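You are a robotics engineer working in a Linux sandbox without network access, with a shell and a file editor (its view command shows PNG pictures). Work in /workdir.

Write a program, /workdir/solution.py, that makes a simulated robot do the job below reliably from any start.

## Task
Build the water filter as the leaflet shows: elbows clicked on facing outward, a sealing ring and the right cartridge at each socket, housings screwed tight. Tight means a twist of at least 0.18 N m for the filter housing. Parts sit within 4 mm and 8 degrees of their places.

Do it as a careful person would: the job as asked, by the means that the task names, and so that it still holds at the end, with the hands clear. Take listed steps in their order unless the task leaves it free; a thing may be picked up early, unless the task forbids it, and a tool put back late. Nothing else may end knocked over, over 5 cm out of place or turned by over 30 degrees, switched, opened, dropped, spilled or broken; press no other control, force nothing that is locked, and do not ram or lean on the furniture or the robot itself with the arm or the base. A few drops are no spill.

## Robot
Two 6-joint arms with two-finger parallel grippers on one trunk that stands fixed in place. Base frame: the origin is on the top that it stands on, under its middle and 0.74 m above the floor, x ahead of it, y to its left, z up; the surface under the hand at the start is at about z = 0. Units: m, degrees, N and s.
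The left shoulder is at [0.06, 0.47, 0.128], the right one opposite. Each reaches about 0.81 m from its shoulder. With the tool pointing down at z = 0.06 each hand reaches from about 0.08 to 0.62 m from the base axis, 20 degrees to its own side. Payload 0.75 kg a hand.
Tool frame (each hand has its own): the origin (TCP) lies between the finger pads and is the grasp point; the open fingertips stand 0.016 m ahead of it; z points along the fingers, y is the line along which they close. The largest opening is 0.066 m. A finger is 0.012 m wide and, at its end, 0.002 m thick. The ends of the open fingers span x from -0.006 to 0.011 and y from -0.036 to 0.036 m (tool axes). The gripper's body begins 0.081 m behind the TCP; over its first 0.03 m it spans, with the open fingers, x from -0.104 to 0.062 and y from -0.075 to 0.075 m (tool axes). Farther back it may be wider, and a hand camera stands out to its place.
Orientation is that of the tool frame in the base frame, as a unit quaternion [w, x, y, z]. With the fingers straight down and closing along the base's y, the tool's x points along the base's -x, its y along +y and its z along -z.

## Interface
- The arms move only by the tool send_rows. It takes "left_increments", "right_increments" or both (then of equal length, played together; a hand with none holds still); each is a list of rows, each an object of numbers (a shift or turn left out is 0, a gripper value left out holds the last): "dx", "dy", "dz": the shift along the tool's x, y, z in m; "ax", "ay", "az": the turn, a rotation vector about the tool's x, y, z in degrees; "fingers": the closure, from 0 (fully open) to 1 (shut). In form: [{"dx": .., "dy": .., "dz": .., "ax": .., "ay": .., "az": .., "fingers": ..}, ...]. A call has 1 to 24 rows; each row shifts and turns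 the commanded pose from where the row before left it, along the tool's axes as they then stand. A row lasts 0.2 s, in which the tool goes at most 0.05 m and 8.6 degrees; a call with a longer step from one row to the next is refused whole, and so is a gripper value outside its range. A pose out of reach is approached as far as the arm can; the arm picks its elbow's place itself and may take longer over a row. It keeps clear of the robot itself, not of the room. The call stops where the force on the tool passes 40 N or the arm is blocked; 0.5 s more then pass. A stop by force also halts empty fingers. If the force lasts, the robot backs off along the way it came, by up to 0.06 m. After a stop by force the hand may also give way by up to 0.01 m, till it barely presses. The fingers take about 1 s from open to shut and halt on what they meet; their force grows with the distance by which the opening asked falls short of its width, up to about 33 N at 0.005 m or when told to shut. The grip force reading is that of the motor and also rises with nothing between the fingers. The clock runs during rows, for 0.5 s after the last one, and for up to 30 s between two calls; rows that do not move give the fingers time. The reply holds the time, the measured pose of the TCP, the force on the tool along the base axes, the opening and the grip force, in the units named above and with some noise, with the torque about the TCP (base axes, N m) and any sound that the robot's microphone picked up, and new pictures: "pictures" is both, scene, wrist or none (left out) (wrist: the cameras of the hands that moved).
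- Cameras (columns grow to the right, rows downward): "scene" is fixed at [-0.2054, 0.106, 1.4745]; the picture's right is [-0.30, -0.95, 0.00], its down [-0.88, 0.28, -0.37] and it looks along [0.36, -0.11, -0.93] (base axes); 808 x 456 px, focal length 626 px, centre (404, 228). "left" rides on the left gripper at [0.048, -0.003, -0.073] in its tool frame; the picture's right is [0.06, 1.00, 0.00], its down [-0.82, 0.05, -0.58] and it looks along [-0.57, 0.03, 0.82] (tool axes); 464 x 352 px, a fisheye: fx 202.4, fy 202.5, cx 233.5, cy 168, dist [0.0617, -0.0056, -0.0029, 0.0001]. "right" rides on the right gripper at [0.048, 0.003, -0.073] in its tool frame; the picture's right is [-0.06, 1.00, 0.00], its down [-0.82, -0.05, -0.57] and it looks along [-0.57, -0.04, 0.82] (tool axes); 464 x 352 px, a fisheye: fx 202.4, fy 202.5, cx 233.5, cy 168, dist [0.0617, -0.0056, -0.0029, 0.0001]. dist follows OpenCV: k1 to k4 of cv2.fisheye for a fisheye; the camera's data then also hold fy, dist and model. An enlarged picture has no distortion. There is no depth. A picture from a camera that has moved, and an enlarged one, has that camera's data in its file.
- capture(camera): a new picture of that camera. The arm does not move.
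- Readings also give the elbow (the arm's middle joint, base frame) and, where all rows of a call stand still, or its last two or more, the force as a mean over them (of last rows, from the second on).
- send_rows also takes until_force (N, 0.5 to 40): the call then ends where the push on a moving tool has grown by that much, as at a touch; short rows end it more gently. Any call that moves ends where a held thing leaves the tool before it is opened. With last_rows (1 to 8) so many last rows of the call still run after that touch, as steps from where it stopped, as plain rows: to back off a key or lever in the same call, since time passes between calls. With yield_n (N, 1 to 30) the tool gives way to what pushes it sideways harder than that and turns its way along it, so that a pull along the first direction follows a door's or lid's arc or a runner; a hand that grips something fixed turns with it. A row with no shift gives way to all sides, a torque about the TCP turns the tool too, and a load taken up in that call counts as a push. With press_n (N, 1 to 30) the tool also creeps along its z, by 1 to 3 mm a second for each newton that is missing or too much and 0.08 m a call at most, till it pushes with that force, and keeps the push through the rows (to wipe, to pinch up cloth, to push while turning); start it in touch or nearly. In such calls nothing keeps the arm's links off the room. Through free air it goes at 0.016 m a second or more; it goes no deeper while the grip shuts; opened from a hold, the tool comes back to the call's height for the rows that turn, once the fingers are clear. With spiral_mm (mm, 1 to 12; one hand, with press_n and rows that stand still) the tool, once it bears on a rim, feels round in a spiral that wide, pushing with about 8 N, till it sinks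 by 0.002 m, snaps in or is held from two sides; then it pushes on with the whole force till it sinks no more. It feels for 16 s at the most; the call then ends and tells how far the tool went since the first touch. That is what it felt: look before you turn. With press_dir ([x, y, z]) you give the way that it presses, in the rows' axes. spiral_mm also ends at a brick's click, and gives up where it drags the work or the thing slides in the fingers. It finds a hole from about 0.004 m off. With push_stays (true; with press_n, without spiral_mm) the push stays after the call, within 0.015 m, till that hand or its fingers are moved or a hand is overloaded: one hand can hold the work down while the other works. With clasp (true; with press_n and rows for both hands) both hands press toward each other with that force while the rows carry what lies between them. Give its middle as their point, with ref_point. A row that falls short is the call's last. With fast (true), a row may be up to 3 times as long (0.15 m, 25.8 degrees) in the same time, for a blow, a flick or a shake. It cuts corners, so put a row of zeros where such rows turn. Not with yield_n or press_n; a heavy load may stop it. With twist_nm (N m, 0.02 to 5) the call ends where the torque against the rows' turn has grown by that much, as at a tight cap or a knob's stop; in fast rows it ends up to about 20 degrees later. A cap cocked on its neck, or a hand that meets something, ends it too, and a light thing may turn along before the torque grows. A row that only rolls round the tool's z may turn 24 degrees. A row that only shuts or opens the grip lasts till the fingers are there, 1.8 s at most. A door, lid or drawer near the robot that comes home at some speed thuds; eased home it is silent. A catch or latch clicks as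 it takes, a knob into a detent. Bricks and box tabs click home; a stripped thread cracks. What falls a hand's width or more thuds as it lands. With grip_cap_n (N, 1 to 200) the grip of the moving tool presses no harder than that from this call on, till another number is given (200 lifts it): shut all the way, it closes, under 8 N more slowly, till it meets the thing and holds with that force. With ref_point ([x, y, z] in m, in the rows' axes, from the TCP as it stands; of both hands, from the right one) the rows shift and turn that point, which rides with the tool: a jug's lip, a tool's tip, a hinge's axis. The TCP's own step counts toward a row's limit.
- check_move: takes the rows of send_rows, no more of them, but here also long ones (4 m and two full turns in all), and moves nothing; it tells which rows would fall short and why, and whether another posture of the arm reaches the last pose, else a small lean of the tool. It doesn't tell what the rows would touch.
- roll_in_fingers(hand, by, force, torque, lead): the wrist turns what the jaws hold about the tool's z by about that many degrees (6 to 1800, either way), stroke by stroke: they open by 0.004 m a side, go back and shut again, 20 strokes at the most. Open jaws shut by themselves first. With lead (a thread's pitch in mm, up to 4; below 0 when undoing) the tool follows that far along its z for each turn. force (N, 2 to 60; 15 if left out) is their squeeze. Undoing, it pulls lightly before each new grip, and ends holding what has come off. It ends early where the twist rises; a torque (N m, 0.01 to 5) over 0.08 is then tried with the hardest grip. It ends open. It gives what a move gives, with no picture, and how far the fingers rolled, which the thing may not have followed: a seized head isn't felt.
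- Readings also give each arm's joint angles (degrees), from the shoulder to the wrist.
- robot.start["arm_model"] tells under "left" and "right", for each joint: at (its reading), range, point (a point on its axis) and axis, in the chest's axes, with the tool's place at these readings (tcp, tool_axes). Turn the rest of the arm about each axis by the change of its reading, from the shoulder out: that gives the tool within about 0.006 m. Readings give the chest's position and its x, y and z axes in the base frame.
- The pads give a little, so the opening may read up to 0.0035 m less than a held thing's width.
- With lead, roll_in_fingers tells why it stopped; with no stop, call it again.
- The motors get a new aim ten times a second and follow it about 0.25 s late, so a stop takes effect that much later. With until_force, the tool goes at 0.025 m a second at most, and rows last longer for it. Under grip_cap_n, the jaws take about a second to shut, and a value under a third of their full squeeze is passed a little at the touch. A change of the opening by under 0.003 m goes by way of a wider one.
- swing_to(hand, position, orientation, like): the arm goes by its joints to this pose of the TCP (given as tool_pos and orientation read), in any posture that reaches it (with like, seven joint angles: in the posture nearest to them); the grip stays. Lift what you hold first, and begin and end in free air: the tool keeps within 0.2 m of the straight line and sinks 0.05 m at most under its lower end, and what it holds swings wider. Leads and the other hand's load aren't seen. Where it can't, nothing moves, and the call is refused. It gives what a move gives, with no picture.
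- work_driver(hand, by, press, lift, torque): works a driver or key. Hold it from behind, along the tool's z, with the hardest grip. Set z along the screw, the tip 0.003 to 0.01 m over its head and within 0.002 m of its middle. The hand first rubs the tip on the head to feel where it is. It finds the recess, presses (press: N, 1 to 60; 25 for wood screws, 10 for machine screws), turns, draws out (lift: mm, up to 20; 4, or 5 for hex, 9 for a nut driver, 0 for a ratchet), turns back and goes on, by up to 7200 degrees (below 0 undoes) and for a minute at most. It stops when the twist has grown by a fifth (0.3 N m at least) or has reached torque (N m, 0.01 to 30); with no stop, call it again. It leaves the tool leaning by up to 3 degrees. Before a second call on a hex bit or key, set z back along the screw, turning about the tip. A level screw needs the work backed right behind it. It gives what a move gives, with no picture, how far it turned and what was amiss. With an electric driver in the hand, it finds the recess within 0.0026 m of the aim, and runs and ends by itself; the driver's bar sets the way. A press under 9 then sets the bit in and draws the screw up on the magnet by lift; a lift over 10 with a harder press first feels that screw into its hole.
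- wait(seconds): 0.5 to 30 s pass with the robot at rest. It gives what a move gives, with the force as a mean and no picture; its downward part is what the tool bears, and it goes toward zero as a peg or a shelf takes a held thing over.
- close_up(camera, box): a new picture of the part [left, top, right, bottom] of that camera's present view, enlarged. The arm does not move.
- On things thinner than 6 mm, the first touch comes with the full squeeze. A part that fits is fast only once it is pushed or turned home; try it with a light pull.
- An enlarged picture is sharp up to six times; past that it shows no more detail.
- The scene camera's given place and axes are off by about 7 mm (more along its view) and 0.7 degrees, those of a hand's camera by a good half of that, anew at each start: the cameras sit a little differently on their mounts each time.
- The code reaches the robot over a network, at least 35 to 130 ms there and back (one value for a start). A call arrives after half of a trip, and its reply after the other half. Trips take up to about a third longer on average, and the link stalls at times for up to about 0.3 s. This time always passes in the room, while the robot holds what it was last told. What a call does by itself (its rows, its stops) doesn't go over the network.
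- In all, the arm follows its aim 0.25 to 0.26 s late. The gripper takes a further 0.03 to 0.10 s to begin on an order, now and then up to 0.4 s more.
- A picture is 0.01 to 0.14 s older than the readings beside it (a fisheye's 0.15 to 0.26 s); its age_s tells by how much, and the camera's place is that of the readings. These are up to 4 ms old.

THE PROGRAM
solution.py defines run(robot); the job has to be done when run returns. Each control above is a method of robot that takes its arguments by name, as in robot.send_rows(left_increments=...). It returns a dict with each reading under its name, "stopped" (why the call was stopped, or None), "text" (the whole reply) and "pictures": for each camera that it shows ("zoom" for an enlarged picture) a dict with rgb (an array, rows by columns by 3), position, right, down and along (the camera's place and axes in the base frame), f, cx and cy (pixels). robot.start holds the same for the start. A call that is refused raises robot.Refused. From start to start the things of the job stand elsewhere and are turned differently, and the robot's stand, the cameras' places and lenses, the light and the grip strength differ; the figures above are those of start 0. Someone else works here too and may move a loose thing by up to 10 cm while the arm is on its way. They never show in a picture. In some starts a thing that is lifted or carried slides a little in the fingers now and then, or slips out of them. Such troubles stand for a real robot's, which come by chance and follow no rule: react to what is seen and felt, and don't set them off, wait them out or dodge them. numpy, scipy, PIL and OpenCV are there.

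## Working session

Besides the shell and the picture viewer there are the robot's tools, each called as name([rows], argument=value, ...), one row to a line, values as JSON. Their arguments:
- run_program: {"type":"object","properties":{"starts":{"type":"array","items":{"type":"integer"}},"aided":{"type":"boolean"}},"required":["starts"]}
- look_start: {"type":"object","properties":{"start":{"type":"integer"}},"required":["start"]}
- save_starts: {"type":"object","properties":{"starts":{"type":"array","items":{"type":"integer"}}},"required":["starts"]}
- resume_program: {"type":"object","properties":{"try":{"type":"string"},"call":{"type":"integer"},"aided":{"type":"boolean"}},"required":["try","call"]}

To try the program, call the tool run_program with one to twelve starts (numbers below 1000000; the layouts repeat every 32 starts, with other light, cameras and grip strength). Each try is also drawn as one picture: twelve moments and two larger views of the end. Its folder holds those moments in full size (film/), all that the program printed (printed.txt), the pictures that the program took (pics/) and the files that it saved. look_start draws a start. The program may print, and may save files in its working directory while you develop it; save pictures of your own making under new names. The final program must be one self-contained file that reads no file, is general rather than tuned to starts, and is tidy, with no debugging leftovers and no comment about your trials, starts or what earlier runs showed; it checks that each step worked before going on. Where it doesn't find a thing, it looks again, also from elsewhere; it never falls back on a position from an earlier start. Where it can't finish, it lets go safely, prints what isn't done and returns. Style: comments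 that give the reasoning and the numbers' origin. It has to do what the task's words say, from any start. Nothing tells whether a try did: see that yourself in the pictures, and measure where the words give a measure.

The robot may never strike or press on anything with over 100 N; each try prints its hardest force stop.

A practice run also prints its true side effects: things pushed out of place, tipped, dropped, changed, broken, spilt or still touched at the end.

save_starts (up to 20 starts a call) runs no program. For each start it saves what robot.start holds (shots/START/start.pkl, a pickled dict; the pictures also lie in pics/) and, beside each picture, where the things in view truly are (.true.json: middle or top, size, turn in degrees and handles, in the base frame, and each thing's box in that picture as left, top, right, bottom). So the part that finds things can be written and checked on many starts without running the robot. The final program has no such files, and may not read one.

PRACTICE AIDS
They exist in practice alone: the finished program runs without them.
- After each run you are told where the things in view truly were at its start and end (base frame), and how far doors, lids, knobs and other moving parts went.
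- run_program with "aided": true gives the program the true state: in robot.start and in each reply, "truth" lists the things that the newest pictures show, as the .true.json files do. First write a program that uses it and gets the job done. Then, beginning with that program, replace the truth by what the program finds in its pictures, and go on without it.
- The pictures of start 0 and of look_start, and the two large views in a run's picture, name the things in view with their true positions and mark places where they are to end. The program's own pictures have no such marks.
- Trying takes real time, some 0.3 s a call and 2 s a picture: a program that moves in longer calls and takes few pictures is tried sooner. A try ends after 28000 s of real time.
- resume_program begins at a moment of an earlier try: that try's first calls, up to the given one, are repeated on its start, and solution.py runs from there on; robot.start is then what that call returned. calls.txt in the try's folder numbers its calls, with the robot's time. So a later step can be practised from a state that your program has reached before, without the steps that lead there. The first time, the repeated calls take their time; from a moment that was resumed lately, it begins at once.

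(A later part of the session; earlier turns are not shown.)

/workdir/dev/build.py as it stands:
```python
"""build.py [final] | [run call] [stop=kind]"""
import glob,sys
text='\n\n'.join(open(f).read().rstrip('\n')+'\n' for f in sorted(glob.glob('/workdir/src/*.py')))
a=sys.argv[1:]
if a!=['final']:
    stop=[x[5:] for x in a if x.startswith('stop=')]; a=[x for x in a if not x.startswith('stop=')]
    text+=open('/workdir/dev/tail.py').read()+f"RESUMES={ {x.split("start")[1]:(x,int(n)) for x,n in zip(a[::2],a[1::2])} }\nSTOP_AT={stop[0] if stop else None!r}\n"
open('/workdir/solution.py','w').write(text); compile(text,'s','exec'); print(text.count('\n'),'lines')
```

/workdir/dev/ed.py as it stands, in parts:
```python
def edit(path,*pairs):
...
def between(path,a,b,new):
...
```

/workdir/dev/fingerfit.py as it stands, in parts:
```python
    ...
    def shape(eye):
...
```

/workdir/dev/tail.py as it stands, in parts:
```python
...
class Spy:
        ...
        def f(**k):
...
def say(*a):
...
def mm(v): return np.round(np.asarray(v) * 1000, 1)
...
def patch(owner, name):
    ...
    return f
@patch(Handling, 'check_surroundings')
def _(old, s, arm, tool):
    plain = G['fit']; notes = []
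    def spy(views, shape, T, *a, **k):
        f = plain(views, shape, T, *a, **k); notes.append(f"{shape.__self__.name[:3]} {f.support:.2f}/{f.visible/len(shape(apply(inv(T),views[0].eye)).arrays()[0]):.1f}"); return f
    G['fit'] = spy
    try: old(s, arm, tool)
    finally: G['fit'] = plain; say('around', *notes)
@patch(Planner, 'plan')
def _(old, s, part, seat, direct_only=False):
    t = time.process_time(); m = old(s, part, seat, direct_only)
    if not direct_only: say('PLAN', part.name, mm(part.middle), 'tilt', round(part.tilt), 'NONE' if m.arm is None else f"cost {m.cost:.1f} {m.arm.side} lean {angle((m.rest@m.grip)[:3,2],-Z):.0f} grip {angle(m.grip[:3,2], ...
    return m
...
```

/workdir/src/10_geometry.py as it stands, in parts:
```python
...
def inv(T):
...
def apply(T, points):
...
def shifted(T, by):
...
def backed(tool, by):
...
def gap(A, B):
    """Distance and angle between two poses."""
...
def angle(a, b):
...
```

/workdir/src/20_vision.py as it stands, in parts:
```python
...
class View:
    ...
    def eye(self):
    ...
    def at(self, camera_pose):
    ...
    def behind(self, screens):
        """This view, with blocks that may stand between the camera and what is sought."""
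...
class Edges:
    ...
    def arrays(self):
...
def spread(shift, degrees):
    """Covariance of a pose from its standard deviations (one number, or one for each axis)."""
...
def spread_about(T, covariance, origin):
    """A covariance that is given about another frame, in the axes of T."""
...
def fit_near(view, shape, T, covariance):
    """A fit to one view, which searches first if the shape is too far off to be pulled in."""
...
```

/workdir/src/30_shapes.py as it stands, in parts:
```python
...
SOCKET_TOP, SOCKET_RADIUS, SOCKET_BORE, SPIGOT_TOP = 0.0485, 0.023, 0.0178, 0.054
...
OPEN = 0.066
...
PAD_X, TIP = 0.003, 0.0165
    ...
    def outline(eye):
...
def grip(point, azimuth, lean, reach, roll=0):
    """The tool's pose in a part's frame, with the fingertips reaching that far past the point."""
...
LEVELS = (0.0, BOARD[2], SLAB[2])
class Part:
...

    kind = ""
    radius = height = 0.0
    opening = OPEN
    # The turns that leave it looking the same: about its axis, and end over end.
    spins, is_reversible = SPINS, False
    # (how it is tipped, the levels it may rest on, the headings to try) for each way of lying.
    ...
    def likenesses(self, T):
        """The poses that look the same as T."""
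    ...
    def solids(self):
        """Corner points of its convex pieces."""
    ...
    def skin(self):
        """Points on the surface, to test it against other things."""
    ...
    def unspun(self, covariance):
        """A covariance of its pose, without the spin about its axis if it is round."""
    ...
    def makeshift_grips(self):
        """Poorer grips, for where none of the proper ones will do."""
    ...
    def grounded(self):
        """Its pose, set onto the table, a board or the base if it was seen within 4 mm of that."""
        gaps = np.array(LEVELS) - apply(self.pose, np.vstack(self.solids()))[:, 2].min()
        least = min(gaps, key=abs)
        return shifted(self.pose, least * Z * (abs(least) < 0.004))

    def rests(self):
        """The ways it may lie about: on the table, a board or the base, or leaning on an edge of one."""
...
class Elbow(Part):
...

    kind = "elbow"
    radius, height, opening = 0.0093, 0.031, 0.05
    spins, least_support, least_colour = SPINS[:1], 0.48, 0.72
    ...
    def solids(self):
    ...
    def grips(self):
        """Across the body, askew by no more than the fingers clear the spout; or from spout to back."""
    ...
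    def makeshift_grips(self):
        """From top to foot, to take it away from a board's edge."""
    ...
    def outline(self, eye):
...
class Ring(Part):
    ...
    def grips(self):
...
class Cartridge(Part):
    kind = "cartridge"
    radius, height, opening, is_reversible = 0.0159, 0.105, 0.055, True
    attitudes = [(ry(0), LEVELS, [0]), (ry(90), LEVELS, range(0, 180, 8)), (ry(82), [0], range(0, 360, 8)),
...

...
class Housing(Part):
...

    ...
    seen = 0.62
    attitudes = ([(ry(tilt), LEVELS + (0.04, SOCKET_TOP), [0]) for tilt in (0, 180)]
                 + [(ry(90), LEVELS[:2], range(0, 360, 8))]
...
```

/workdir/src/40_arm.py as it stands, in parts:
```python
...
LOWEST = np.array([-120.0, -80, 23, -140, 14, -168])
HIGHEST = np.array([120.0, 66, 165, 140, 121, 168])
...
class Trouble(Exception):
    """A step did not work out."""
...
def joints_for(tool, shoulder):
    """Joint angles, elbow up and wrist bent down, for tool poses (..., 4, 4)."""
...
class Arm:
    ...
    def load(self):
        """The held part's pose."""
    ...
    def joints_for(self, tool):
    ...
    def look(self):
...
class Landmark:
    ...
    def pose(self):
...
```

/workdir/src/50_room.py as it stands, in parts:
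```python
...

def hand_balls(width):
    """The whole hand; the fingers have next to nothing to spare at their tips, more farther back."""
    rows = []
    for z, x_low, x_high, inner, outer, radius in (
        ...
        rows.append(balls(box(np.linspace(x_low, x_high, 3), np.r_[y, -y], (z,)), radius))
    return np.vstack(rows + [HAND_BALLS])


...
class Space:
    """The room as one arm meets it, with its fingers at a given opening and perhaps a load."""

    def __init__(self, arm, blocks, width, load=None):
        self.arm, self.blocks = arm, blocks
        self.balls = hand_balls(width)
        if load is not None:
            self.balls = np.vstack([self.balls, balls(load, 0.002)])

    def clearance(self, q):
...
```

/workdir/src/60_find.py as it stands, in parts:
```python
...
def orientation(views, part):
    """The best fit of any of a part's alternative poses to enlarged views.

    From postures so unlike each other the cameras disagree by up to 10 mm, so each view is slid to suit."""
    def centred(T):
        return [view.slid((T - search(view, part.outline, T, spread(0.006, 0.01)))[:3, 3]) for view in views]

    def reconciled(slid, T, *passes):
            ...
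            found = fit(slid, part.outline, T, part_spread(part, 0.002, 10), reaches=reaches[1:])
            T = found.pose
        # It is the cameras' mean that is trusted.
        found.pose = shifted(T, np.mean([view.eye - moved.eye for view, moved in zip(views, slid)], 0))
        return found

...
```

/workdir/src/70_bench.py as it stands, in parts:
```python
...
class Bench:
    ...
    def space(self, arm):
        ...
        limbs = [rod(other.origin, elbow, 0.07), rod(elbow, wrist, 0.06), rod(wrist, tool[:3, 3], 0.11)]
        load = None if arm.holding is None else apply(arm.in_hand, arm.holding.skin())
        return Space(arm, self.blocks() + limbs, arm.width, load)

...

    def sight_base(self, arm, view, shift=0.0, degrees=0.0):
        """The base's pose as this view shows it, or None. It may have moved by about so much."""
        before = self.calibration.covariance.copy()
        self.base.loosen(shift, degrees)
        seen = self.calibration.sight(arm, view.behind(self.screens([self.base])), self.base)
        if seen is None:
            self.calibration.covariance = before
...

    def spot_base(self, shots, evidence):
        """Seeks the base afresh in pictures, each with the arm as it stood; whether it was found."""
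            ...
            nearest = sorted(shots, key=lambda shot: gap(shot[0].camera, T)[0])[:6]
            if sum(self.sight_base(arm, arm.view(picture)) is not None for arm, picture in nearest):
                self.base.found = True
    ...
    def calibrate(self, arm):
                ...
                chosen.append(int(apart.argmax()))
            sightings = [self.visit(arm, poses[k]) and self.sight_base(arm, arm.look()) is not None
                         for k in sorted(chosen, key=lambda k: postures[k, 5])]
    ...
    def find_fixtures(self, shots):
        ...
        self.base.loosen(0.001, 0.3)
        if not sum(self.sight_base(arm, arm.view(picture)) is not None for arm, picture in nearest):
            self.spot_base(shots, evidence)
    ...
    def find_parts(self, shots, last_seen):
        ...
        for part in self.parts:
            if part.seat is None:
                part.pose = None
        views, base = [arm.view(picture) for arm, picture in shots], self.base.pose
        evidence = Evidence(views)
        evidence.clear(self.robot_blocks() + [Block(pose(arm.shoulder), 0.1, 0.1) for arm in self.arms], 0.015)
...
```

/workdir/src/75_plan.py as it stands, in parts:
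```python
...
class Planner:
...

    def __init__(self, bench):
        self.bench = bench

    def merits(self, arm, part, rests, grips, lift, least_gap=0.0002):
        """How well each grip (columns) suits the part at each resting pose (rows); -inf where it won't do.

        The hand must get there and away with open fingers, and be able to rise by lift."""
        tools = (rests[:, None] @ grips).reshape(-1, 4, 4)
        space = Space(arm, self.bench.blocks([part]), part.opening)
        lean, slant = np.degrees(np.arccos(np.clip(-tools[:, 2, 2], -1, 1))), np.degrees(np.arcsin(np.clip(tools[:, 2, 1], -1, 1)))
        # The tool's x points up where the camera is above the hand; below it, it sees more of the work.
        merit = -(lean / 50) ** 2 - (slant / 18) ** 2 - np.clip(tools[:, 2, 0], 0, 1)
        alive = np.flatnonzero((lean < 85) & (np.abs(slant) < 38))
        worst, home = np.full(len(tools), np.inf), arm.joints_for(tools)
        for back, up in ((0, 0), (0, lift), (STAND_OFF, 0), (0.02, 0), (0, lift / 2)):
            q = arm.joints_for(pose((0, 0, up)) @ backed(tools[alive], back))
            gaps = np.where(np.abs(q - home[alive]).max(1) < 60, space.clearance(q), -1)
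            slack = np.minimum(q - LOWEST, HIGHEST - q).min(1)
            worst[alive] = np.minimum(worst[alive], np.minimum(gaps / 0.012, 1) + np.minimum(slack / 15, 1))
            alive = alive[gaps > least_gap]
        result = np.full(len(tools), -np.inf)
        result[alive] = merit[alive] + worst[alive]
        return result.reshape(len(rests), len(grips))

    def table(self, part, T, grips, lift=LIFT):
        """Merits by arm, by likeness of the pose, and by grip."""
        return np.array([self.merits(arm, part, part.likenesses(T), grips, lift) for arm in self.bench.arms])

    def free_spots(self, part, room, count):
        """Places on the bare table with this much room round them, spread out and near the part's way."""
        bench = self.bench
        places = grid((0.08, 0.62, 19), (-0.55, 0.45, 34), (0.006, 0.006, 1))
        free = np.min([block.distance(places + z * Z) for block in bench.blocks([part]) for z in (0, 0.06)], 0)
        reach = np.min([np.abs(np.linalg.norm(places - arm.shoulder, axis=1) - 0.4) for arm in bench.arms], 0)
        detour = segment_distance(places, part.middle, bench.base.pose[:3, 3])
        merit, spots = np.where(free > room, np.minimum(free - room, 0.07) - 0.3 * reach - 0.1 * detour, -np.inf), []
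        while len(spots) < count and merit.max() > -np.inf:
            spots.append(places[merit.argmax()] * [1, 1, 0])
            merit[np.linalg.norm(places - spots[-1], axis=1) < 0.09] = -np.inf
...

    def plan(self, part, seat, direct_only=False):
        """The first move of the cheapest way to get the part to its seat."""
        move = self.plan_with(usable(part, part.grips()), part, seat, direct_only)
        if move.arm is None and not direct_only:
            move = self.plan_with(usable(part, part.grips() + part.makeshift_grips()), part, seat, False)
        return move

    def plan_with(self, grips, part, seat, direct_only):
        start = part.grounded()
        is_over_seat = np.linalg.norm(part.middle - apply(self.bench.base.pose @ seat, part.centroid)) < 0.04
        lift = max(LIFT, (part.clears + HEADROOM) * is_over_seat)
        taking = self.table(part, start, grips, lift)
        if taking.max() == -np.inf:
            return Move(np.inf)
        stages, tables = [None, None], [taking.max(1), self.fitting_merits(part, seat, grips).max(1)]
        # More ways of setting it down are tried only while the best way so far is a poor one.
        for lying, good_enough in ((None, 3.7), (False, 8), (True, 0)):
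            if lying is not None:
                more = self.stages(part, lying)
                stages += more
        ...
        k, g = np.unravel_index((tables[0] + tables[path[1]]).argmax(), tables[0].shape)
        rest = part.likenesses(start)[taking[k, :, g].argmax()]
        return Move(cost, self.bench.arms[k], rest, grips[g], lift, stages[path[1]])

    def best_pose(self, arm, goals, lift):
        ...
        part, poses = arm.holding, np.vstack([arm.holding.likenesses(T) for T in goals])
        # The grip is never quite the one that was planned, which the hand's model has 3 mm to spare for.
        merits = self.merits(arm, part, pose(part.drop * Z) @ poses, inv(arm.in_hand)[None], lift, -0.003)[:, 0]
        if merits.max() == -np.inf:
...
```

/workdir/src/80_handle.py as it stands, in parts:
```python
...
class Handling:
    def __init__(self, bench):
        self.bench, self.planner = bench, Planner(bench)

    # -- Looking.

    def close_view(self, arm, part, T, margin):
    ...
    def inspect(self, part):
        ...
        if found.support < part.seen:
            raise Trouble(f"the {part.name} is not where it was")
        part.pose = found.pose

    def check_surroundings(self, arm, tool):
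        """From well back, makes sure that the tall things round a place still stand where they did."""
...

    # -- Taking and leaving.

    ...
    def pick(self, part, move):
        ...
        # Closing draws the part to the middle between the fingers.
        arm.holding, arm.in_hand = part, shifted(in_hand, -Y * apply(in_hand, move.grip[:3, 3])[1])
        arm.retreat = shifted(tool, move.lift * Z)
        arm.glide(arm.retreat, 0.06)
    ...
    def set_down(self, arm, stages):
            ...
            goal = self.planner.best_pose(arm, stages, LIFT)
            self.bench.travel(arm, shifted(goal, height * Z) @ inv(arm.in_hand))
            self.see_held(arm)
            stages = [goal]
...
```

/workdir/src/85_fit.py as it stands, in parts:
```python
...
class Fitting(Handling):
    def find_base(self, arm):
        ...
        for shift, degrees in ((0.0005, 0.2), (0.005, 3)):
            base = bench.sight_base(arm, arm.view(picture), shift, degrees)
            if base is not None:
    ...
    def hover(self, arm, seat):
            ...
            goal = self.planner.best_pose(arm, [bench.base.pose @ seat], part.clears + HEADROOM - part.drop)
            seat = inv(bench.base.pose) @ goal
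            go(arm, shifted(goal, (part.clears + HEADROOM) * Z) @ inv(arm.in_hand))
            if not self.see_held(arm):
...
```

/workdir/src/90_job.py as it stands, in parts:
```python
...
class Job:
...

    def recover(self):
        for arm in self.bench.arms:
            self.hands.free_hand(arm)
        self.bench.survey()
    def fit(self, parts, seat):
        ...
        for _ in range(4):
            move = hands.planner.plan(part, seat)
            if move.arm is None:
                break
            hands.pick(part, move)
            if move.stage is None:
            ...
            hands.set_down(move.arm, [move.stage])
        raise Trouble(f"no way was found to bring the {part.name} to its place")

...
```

View /workdir/tmp/a.png

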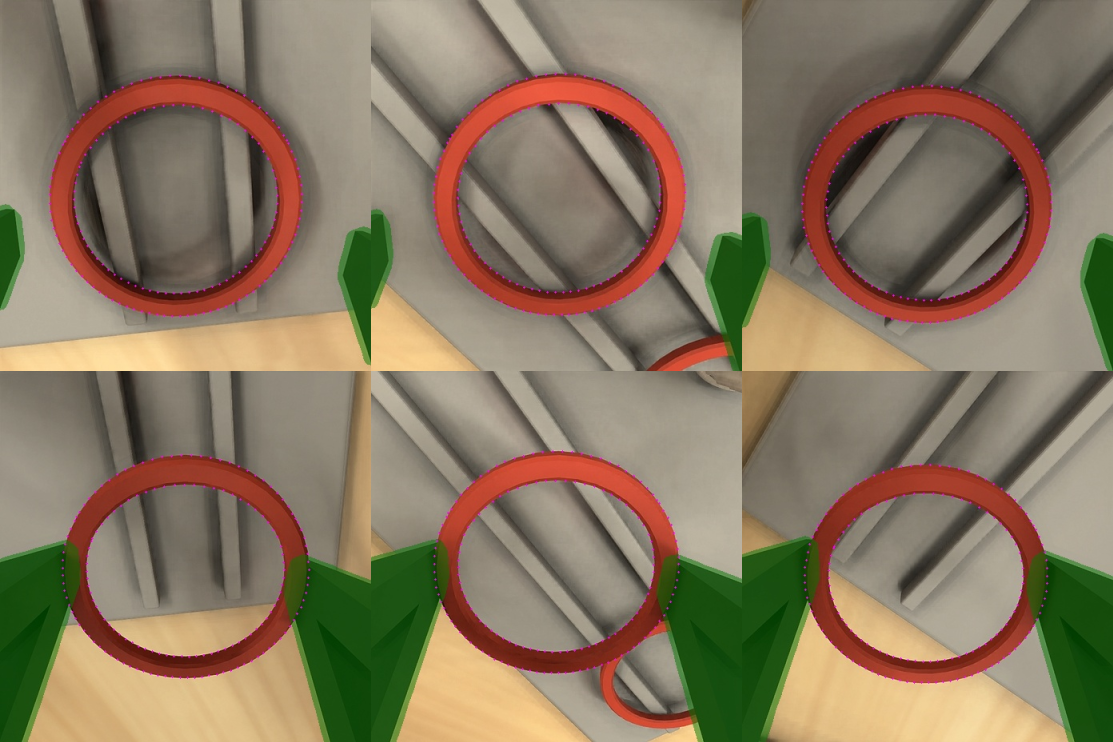

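```bash
cd /workdir/dev; cat > e.py <<'E'
from ed import *
edit('30_shapes.py','''    radius, height, opening = 0.0093, 0.031, 0.05''','''    radius, height, opening = 0.0093, 0.031, 0.044''',
'0.0159, 0.105, 0.055, True','0.0159, 0.105, 0.043, True',
'''    radius = height = 0.0
    opening = OPEN
''','''    radius = height = 0.0
    # The fingers come with some 5 mm to spare on each side, as a part may lie close to other things.
    opening = OPEN
''',
'''        """Its pose, set onto the table, a board or the base if it was seen within 4 mm of that."""
        gaps = np.array(LEVELS) - apply(self.pose, np.vstack(self.solids()))[:, 2].min()
        least = min(gaps, key=abs)
        return shifted(self.pose, least * Z * (abs(least) < 0.004))
''','''        """Its pose, set onto the nearest level that it may rest on, unless that is too far below."""
        gaps = np.array(self.attitudes[0][1]) - apply(self.pose, np.vstack(self.solids()))[:, 2].min()
        least = min(gaps, key=abs)
        return shifted(self.pose, least * Z * (least > -0.006))
''','''LEVELS + (0.04, SOCKET_TOP), [0])''','''LEVELS + (0.043, SOCKET_TOP), [0])''')
edit('50_room.py','''def hand_balls(width):
    """The whole hand; the fingers have next to nothing to spare at their tips, more farther back."""
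''','''def finger_balls(width):
    """The fingers, which have next to nothing to spare at their tips and more farther back."""
''','''    return np.vstack(rows + [HAND_BALLS])
''','''    return np.vstack(rows)
''','''    """The room as one arm meets it, with its fingers at a given opening and perhaps a load."""

    def __init__(self, arm, blocks, width, load=None):
        self.arm, self.blocks = arm, blocks
        self.balls = hand_balls(width)
        if load is not None:
            self.balls = np.vstack([self.balls, balls(load, 0.002)])
''','''    """The room as one arm meets it, with its fingers at a given opening and perhaps more that rides on the hand."""

    def __init__(self, arm, blocks, width, *more_balls):
        self.arm, self.blocks = arm, blocks
        self.balls = np.vstack([finger_balls(width), HAND_BALLS, *more_balls])
''')
edit('70_bench.py','''        load = None if arm.holding is None else apply(arm.in_hand, arm.holding.skin())
        return Space(arm, self.blocks() + limbs, arm.width, load)''','''        load = [] if arm.holding is None else [balls(apply(arm.in_hand, arm.holding.skin()), 0.002)]
        return Space(arm, self.blocks() + limbs, arm.width, *load)''',
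'''    def sight_base(self, arm, view, shift=0.0, degrees=0.0):
        """The base's pose as this view shows it, or None. It may have moved by about so much."""
        before = self.calibration.covariance.copy()
        self.base.loosen(shift, degrees)
        seen = self.calibration.sight(arm, view.behind(self.screens([self.base])), self.base)
''','''    def sight(self, arm, view, landmark, shift=0.0, degrees=0.0):
        """A landmark's pose as this view shows it, or None. It may have moved by about so much."""
        before = self.calibration.covariance.copy()
        landmark.loosen(shift, degrees)
        seen = self.calibration.sight(arm, view.behind(self.screens([landmark])), landmark)
''','''            if sum(self.sight_base(arm, arm.view(picture)) is not None''','''            if sum(self.sight(arm, arm.view(picture), self.base) is not None''',
'''self.sight_base(arm, arm.look()) is''','''self.sight(arm, arm.look(), self.base) is''',
'''        if not sum(self.sight_base(arm, arm.view(picture)) is''','''        if not sum(self.sight(arm, arm.view(picture), self.base) is''',
'''    def spot_base(self''','''    def look_by_landmark(self, arm, point):
        """A view whose pose is taken from the landmark next to the point, so that it agrees with the survey."""
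        picture = arm.picture()
        marks = [mark for mark in (self.base, *self.boards) if mark.found]
        for mark in sorted(marks, key=lambda mark: np.linalg.norm(mark.pose[:3, 3] - point))[:2]:
            seen = self.sight(arm, arm.view(picture), mark, 0.001, 0.3)
            if seen is not None:
                return arm.view(picture).at(mark.pose @ inv(seen) @ arm.camera)
        return arm.view(picture)

    def spot_base(self''')
edit('85_fit.py','bench.sight_base(arm, arm.view(picture), shift, degrees)','bench.sight(arm, arm.view(picture), bench.base, shift, degrees)',
'''            seat = inv(bench.base.pose) @ goal
''','''            seat, self.aim = inv(bench.base.pose) @ goal, goal @ inv(arm.in_hand)
''')
edit('60_find.py','''            T = found.pose
        # It is the cameras' mean that is trusted.
        found.pose = shifted(T, np.mean([view.eye - moved.eye for view, moved in zip(views, slid)], 0))
''','''            T = found.pose
''','''    """The best fit of any of a part's alternative poses to enlarged views.

    From postures so unlike each other the cameras disagree by up to 10 mm, so each view is slid to suit."""''',
'''    """The best fit of any of a part's alternative poses to enlarged views.

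    From postures so unlike each other the cameras disagree by up to 10 mm, so each
    view is slid to suit, and the fit tells how the part is turned but not where it is."""''')
between('75_plan.py','    def __init__(self, bench):','    def free_spots(','''    def __init__(self, bench):
        self.bench = bench
        # Tool poses at which something went wrong.
        self.shunned = []

    def merits(self, arm, part, rests, grips, lift, least_gap):
        """How well each grip (columns) suits the part at each resting pose (rows); -inf where it won't do.

        The hand must get there and away with open fingers, close them, and be able to rise by lift."""
        tools = (rests[:, None] @ grips).reshape(-1, 4, 4)
        closed = finger_balls(2 * part.radius)
        space = Space(arm, self.bench.blocks([part]), part.opening, closed[closed[:, 2] > -0.005])
        lean = np.degrees(np.arccos(np.clip(-tools[:, 2, 2], -1, 1)))
        slant = np.degrees(np.arcsin(np.clip(tools[:, 2, 1], -1, 1)))
        # The tool's x points up where the camera is above the hand; below it, it sees more of the work.
        merit = -(lean / 50) ** 2 - (slant / 18) ** 2 - np.clip(tools[:, 2, 0], 0, 1)
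        for T in self.shunned:
            alike = (np.abs(tools[:, :3, 1] @ T[:3, 1]) > 0.97) & (tools[:, :3, 2] @ T[:3, 2] > 0.93)
            merit -= 2 * (alike & (np.linalg.norm(tools[:, :3, 3] - T[:3, 3], axis=1) < 0.015))
        alive = np.flatnonzero((lean < 85) & (np.abs(slant) < 38))
        worst, home = np.full(len(tools), np.inf), arm.joints_for(tools)
        for back, up in ((0, 0), (0, lift), (STAND_OFF, 0), (0.02, 0), (0, lift / 2)):
            q = arm.joints_for(pose((0, 0, up)) @ backed(tools[alive], back))
            gaps = np.where(np.abs(q - home[alive]).max(1) < 60, space.clearance(q), -1)
            slack = np.minimum(q - LOWEST, HIGHEST - q).min(1)
            # Gaps are known to about 2 mm, so one that is smaller may be none.
            ease = np.minimum(gaps / 0.012, 1) + np.minimum(gaps / 0.002 - 1, 0) + np.minimum(slack / 15, 1)
            worst[alive] = np.minimum(worst[alive], ease)
            alive = alive[gaps > least_gap]
        result = np.full(len(tools), -np.inf)
        result[alive] = merit[alive] + worst[alive]
        return result.reshape(len(rests), len(grips))

    def table(self, part, T, grips, lift=LIFT, least_gap=0.0002):
        """Merits by arm, by likeness of the pose, and by grip."""
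        return np.array([self.merits(arm, part, part.likenesses(T), grips, lift, least_gap) for arm in self.bench.arms])

''')
between('75_plan.py','    def plan(self','        stages, tables =','''    def plan(self, part, seat, direct_only=False):
        """The first move of the cheapest way to get the part to its seat; with poorer grips if there is none."""
        move = self.plan_with(usable(part, part.grips()), part, seat, 0.0002, direct_only)
        for least_gap in (0.0002, -0.003):
            if move.arm is None and not direct_only:
                move = self.plan_with(usable(part, part.grips() + part.makeshift_grips()), part, seat, least_gap, False)
        return move

    def plan_with(self, grips, part, seat, least_gap, direct_only):
        start = part.grounded()
        is_over_seat = np.linalg.norm(part.middle - apply(self.bench.base.pose @ seat, part.centroid)) < 0.04
        lift = max(LIFT, (part.clears + HEADROOM) * is_over_seat)
        # Coming down off the middle lets one finger into a narrow gap beside the part.
        asides = [pose(y * Y) for y in (0, 0.003, -0.003)]
        taking = np.array([self.table(part, start, grips @ aside, lift, least_gap) - 0.4 * (k > 0)
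                           for k, aside in enumerate(asides)])
        if taking.max() == -np.inf:
            return Move(np.inf)
''')
edit('75_plan.py','[taking.max(1), self','[taking.max((0, 2)), self','''        rest = part.likenesses(start)[taking[k, :, g].argmax()]
        return Move(cost, self.bench.arms[k], rest, grips[g], lift, stages[path[1]])''','''        aside, likeness = np.unravel_index(taking[:, k, :, g].argmax(), taking[:, k, :, g].shape)
        rest = part.likenesses(start)[likeness]
        return Move(cost, self.bench.arms[k], rest, grips[g] @ asides[aside], lift, stages[path[1]])''',
'''        merits = self.merits(arm, part, pose(part.drop * Z) @ poses, inv(arm.in_hand)[None], lift, -0.003)[:, 0]''',
'''        merits = self.merits(arm, part, pose(part.drop * Z) @ poses, inv(arm.in_hand)[None], lift, -0.004)[:, 0]''','which the hand\'s model has 3 mm to spare for','which the hand\'s model has some room for')
edit('80_handle.py','''        self.bench, self.planner = bench, Planner(bench)
''','''        self.bench, self.planner = bench, Planner(bench)
        # The tool pose of the latest taking or putting.
        self.aim = np.eye(4)
''','''            raise Trouble(f"the {part.name} is not where it was")
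        part.pose = found.pose

''','''            raise Trouble(f"the {part.name} is not where it was")
        part.pose = shifted(found.pose, part.middle - apply(found.pose, part.centroid))

''','''        if part.seat is None:
            self.check_surroundings(arm, part.pose @ grip_pose)
        bench.travel(arm, backed(part.pose @ grip_pose, STAND_OFF))
''','''        self.aim = part.pose @ grip_pose
        bench.travel(arm, backed(self.aim, STAND_OFF))
''','''        arm.holding, arm.in_hand = part, shifted(in_hand, -Y * apply(in_hand, move.grip[:3, 3])[1])
''','''        across = apply(in_hand, np.vstack(part.solids()))
        across = across[np.abs(across[:, 0] - PAD_X) < part.radius + part.height, 1]
        arm.holding, arm.in_hand = part, shifted(in_hand, -Y * (across.min() + across.max()) / 2)
''','''            self.bench.travel(arm, shifted(goal, height * Z) @ inv(arm.in_hand))
''','''            self.aim = goal @ inv(arm.in_hand)
            self.bench.travel(arm, shifted(self.aim, height * Z))
''')
edit('80_handle.py','''        across = apply(in_hand, np.vstack(part.solids()))
        across = across[np.abs(across[:, 0] - PAD_X) < part.radius + part.height, 1]
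''','''        across = apply(in_hand, np.vstack(part.solids()))[:, 1]
''')
between('80_handle.py','    def check_surroundings(','    # -- Taking and leaving.','''    def check_surroundings(self, arm, target, tool):
        """From well back, sees exactly where a part and the tall things round it stand."""
        bench = self.bench
        bench.rest(bench.other(arm))
        poses = np.array([backed(tool, back) for back in (0.16, 0.13, 0.1)])
        poses = poses[bench.space(arm).clearance_at(poses) > 0.01]
        if not len(poses) or not bench.visit(arm, poses[0]):
            return
        view = bench.look_by_landmark(arm, target.middle)
        for part, _ in bench.placed():
            is_near = part.height > 0.05 and np.linalg.norm(part.middle - target.middle) < 0.25
            if part.seat is None and (part is target or is_near):
                T = part.grounded()
                loose = spread_about(T, spread((0.004, 0.004, 0.0005), (0.5, 0.5, 2)), pose(part.middle))
                found = fit_near(view.behind(bench.screens([part])), part.outline, T, part.unspun(loose))
                if found.visible > 0.6 * len(part.outline(apply(inv(T), view.eye)).arrays()[0]):
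                    if found.support < 0.5:
                        raise Trouble(f"the {part.name} has been moved")
                    if found.support > 0.75:
                        part.pose = found.pose

    def choose_move(self, part, seat):
        """The next move toward the seat, as planned after a look from where the hand will come."""
        move = self.planner.plan(part, seat)
        if move.arm is not None:
            before = part.pose = part.grounded()
            self.check_surroundings(move.arm, part, move.rest @ move.grip)
            if gap(before, part.pose)[0] > 0.001:
                move = self.planner.plan(part, seat)
        if move.arm is None:
            raise Trouble(f"no way was found to bring the {part.name} to its place")
        return move

''')
edit('90_job.py','''            move = hands.planner.plan(part, seat)
            if move.arm is None:
                break
''','''            move = hands.choose_move(part, seat)
''','''        raise Trouble(f"no way was found to bring the {part.name} to its place")''','''        raise Trouble(f"the {part.name} gets no nearer to its place")''',
'''    def recover(self):
''','''    def recover(self):
        self.hands.planner.shunned.append(self.hands.aim)
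''')
between('dev/tail.py',"@patch(Handling, 'check_surroundings')","@patch(Planner, 'plan')",'''@patch(Handling, 'check_surroundings')
def _(old, s, arm, target, tool):
    LAST.clear()
    try: old(s, arm, target, tool)
    finally:
        say('around', *[f"{shape.__self__.name[:3]} {f.support:.2f}/{f.visible/len(shape(apply(inv(T),v.eye)).arrays()[0]):.1f} {mm(apply(f.pose,shape.__self__.centroid)-apply(T,shape.__self__.centroid))}" for v, shape, T, cov, f in LAST]); LAST.clear()
''')
edit('dev/tail.py','''grip {angle(m.grip[:3,2],-Z):.0f}"''','''grip {angle(m.grip[:3,2],-Z):.0f} {mm(m.grip[:3,3])}"''')
E
python3 e.py; grep -n "sight_base\|hand_balls" ../src/* tail.py; cat pl1.py; ls ../tmp/*.pkl | head -40
```

```text
from sv2 import *
def seats(b):
    o=[(b.elbows[0],pose((*STEMS[0],.03),rz(180))),(b.elbows[1],pose((*STEMS[1],.03)))]
    for grp,src in ((b.rings,.25),(b.cartridges,.3),(b.housings,-.3)):
        ks=sorted(range(3),key=lambda k:-abs(apply(b.base.pose,[*SOCKETS[k],0])[1]-src))
        o+=[(grp[k],pose((*SOCKETS[k],grp[k].level))) for k in ks]
    return o
for k in sys.argv[1:]:
    b=pickle.load(open(f'/workdir/tmp/bench{k}.pkl','rb')); P=Planner(b); out=[]
    for p in b.elbows:
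        a=min([rx(r) for r in (0,90,180,270)],key=lambda A:np.linalg.norm(A[2]-p.pose[2,:3])); R=p.pose[:3,:3]; R=aligning(R@a[2],Z)@R
        lev=min(LEVELS,key=lambda l:abs(apply(p.resting(R,l),p.centroid)[2]-p.middle[2])); p.pose=shifted(p.resting(R,lev),p.middle*[1,1,0])
    for p,seat in seats(b):
        o=p.name[0]+p.kind[0]+('/' if p.tilt>30 else ' ')
        for n in range(4):
            t0=time.time(); m=P.plan(p,seat); dt=time.time()-t0
            if m.arm is None: o+='NONE'; break
            o+=f"{m.cost:.1f}{m.arm.side[0]}{angle((m.rest@m.grip)[:3,2],-Z):.0f}"+(f"[{dt:.0f}s]" if dt>5 else '')
            if m.stage is None: break
            p.pose=m.stage; o+='>'+('U' if p.tilt<30 else 'L')
        p.seat=seat; out.append(o)
    print(k,' | '.join(out),flush=True)
../tmp/bench0.pkl
../tmp/bench1.pkl
../tmp/bench10.pkl
../tmp/bench11.pkl
../tmp/bench16.pkl
../tmp/bench19.pkl
../tmp/bench2.pkl
../tmp/bench4.pkl
../tmp/bench5.pkl
../tmp/bench7.pkl
../tmp/bench9.pkl
../tmp/cal21.pkl
```

```bash
cd /workdir/dev; (python3 pl1.py 0 1 2 4 5 7 & python3 pl1.py 9 10 11 16 19; wait) 2>&1 | tail -20
```

```text
9 be 2.1r10 | ge 3.0r20 | sr 3.7l9 | sr 3.2l2 | sr 3.2l1 | sc 1.8l19 | cc 1.6l8 | mc/3.5l35 | fh 2.0r19 | fh 1.6r9 | fh 1.5r0
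0 be/7.3r30>U2.1r10 | ge 2.3r0 | sr 3.2l1 | sr 3.9l9 | sr 3.2l1 | sc 1.6l10 | cc 1.5l0 | mc 1.5l0 | fh 1.6r10 | fh 1.6r10 | fh/6.8r18
10 be/6.7r40>U2.1r0 | ge 2.8r0 | sr 3.1l1 | sr 3.2l0 | sr 3.7l9 | sc 1.6l1 | cc 1.6l10 | mc/4.0l27 | fh 1.6r9 | fh 1.5r0 | fh 1.5r1
11 be 2.6r0 | ge 2.1r10 | sr 3.2l1 | sr 3.2l1 | sr 3.1l1 | sc/4.3l29 | cc 1.6l9 | mc 1.6l9 | fh/6.6r19 | fh 1.6r10 | fh/5.3r1[7s]>L3.8r30
1 be/7.4r30>U2.1l0 | ge/10.7r0[7s]>L7.1l40>U2.5r10 | sr 3.7l10 | sr 3.7l9 | sr 3.7l10 | mc 1.7l9 | cc 1.8l19 | sc 1.8l19 | fh 1.6r0 | fh 1.6r0 | fh/4.7r10
2 be 2.1r10 | ge 2.1r0 | sr 5.6l30 | sr 3.9l10 | sr 3.2l0 | mc 2.8l40 | cc/3.9l15 | sc 1.6l10 | fh 2.2r30 | fh 1.6r10 | fh 1.6r10
16 be 2.4r20 | ge 2.1r0 | sr 4.3l19 | sr 4.4l20 | sr 4.8l19 | mc/4.8l19 | cc 2.2l30 | sc 2.3l29 | fh/5.3r0[6s]>L3.8r40 | fh 1.6r10 | fh 1.6r0
19 be 2.1r0 | ge 2.4r0 | sr 4.3l9 | sr 3.3l0 | sr 3.1l1 | sc 2.2l20 | cc/4.6l20 | mc 1.6l9 | fh/5.8r18 | fh 1.6r9 | fh 1.6r9
4 be/7.7r30>U2.1r0 | ge/12.6r40[6s]>L6.8r40>U2.1r0 | sr 4.3l19 | sr 3.2l1 | sr 3.9l10 | mc 2.2l29 | cc 1.6l9 | sc 1.6l9 | fh 1.6r10 | fh/11.2r36[7s]>L3.8r30 | fh 1.8r20
5 be 2.1r0 | ge/8.1r30>U2.4r20 | sr 3.7l9 | sr 3.2l1 | sr 3.2l1 | sc 1.8l19 | cc 1.6l9 | mc 1.6l9 | fh 2.8r40 | fh 1.8r20 | fh 1.5r0
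7 be 2.1r0 | ge 2.7r0 | sr 3.7l10 | sr 4.0l10 | sr 3.7l11 | sc 1.8l19 | cc/4.0l27 | mc 1.5l1 | fh 1.8r19 | fh 1.5r1 | fh 1.5r0
```

```bash
cd /workdir/dev; python3 build.py
```

```text
2718 lines
```

run_program(starts=[4,11])

```text
start 4: the program ran to its end; ended at 1986 s after 1101 calls; force stops 5, the hardest at 51 N; side effects: none; picture: runs/030_start4/film.png
truly, at the start (base frame, m): filter base middle [0.307, -0.048, 0.027], turned -18.0 degrees; sealing ring middle [0.302, 0.304, 0.023], turned 87.0 degrees; sediment cartridge middle [0.44, 0.215, 0.065], turned -155.0 degrees; sealing ring middle [0.298, 0.222, 0.023], turned 87.0 degrees; carbon cartridge middle [0.369, 0.145, 0.065], turned -147.0 degrees; sealing ring middle [0.294, 0.14, 0.023], turned 87.0 degrees; membrane cartridge middle [0.369, 0.311, 0.065], turned -112.0 degrees; filter housing middle [0.5, -0.127, 0.027], turned 178.0 degrees; filter housing middle [0.37, -0.318, 0.075], turned 120.0 degrees; filter housing middle [0.44, -0.456, 0.075], turned 18.0 degrees; blue elbow middle [0.199, -0.259, 0.009], turned -67.0 degrees; green elbow middle [0.178, -0.344, 0.016], turned -147.0 degrees; ribbed board middle [0.368, 0.218, 0.014], turned -93.0 degrees; peg board middle [0.359, -0.334, 0.012], turned -90.0 degrees; leaflet middle [0.618, -0.033, 0.133], turned -91.0 degrees
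truly, at the end (base frame, m): filter base middle [0.304, -0.056, 0.027], turned -21.0 degrees; sealing ring middle [0.392, -0.068, 0.033], turned -40.0 degrees; sediment cartridge middle [0.231, -0.007, 0.083], turned -136.0 degrees; sealing ring middle [0.31, -0.038, 0.033], turned 67.0 degrees; carbon cartridge middle [0.311, -0.038, 0.083], turned 177.0 degrees; sealing ring middle [0.231, -0.009, 0.033], turned -140.0 degrees; membrane cartridge middle [0.392, -0.068, 0.083], turned -117.0 degrees; filter housing middle [0.23, -0.007, 0.097], turned 66.0 degrees; filter housing middle [0.391, -0.068, 0.097], turned 79.0 degrees; filter housing middle [0.311, -0.038, 0.097], turned 6.0 degrees; blue elbow middle [0.18, -0.059, 0.046], turned -20.0 degrees; green elbow middle [0.395, -0.14, 0.046], turned -21.0 degrees; peg board middle [0.359, -0.334, 0.012], turned -90.0 degrees; ribbed board middle [0.368, 0.218, 0.014], turned -93.0 degrees; folded t-shirt middle [0.326, 0.7, 0.03], turned -89.0 degrees; folded t-shirt middle [0.334, 0.703, 0.01], turned -91.0 degrees
Setback: the right hand met something.
Setback: the blue elbow has been moved.
Setback: the fingers closed to 0.039 m on the green elbow.
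Setback: the filter housing is not where it was.
The filter is built.

start 11: the program ran to its end; ended at 1434 s after 840 calls; force stops 0; side effects: none; picture: runs/030_start11/film.png
truly, at the start (base frame, m): filter base middle [0.32, -0.042, 0.027], turned 29.0 degrees; sealing ring middle [0.285, 0.319, 0.023], turned 91.0 degrees; sediment cartridge middle [0.548, 0.245, 0.015], turned 94.0 degrees; sealing ring middle [0.286, 0.237, 0.023], turned 91.0 degrees; carbon cartridge middle [0.389, 0.125, 0.065], turned -86.0 degrees; sealing ring middle [0.287, 0.155, 0.023], turned 91.0 degrees; membrane cartridge middle [0.359, 0.382, 0.053], turned -127.0 degrees; filter housing middle [0.378, -0.27, 0.075], turned -103.0 degrees; filter housing middle [0.531, -0.369, 0.028], turned -92.0 degrees; filter housing middle [0.371, -0.545, 0.027], turned -1.0 degrees; blue elbow middle [0.309, -0.205, 0.016], turned 103.0 degrees; green elbow middle [0.286, -0.4, 0.028], turned 0.0 degrees; ribbed board middle [0.356, 0.237, 0.014], turned -89.0 degrees; peg board middle [0.343, -0.337, 0.012], turned -92.0 degrees; leaflet middle [0.606, -0.07, 0.133], turned -93.0 degrees
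truly, at the end (base frame, m): filter base middle [0.318, -0.043, 0.027], turned 29.0 degrees; sealing ring middle [0.384, 0.016, 0.033], turned 134.0 degrees; sediment cartridge middle [0.233, -0.067, 0.083], turned -65.0 degrees; sealing ring middle [0.308, -0.026, 0.033], turned -106.0 degrees; carbon cartridge middle [0.309, -0.026, 0.083], turned -73.0 degrees; sealing ring middle [0.233, -0.066, 0.033], turned -91.0 degrees; membrane cartridge middle [0.384, 0.017, 0.083], turned 22.0 degrees; filter housing middle [0.384, 0.016, 0.097], turned -127.0 degrees; filter housing middle [0.309, -0.025, 0.097], turned -71.0 degrees; filter housing middle [0.233, -0.067, 0.097], turned 67.0 degrees; blue elbow middle [0.24, -0.139, 0.046], turned 29.0 degrees; green elbow middle [0.441, -0.027, 0.046], turned 30.0 degrees; peg board middle [0.342, -0.337, 0.012], turned -92.0 degrees; ribbed board middle [0.356, 0.237, 0.014], turned -89.0 degrees; folded t-shirt middle [0.326, 0.7, 0.03], turned -89.0 degrees; folded t-shirt middle [0.334, 0.703, 0.01], turned -91.0 degrees
Setback: the right hand met something.
The filter is built.
```

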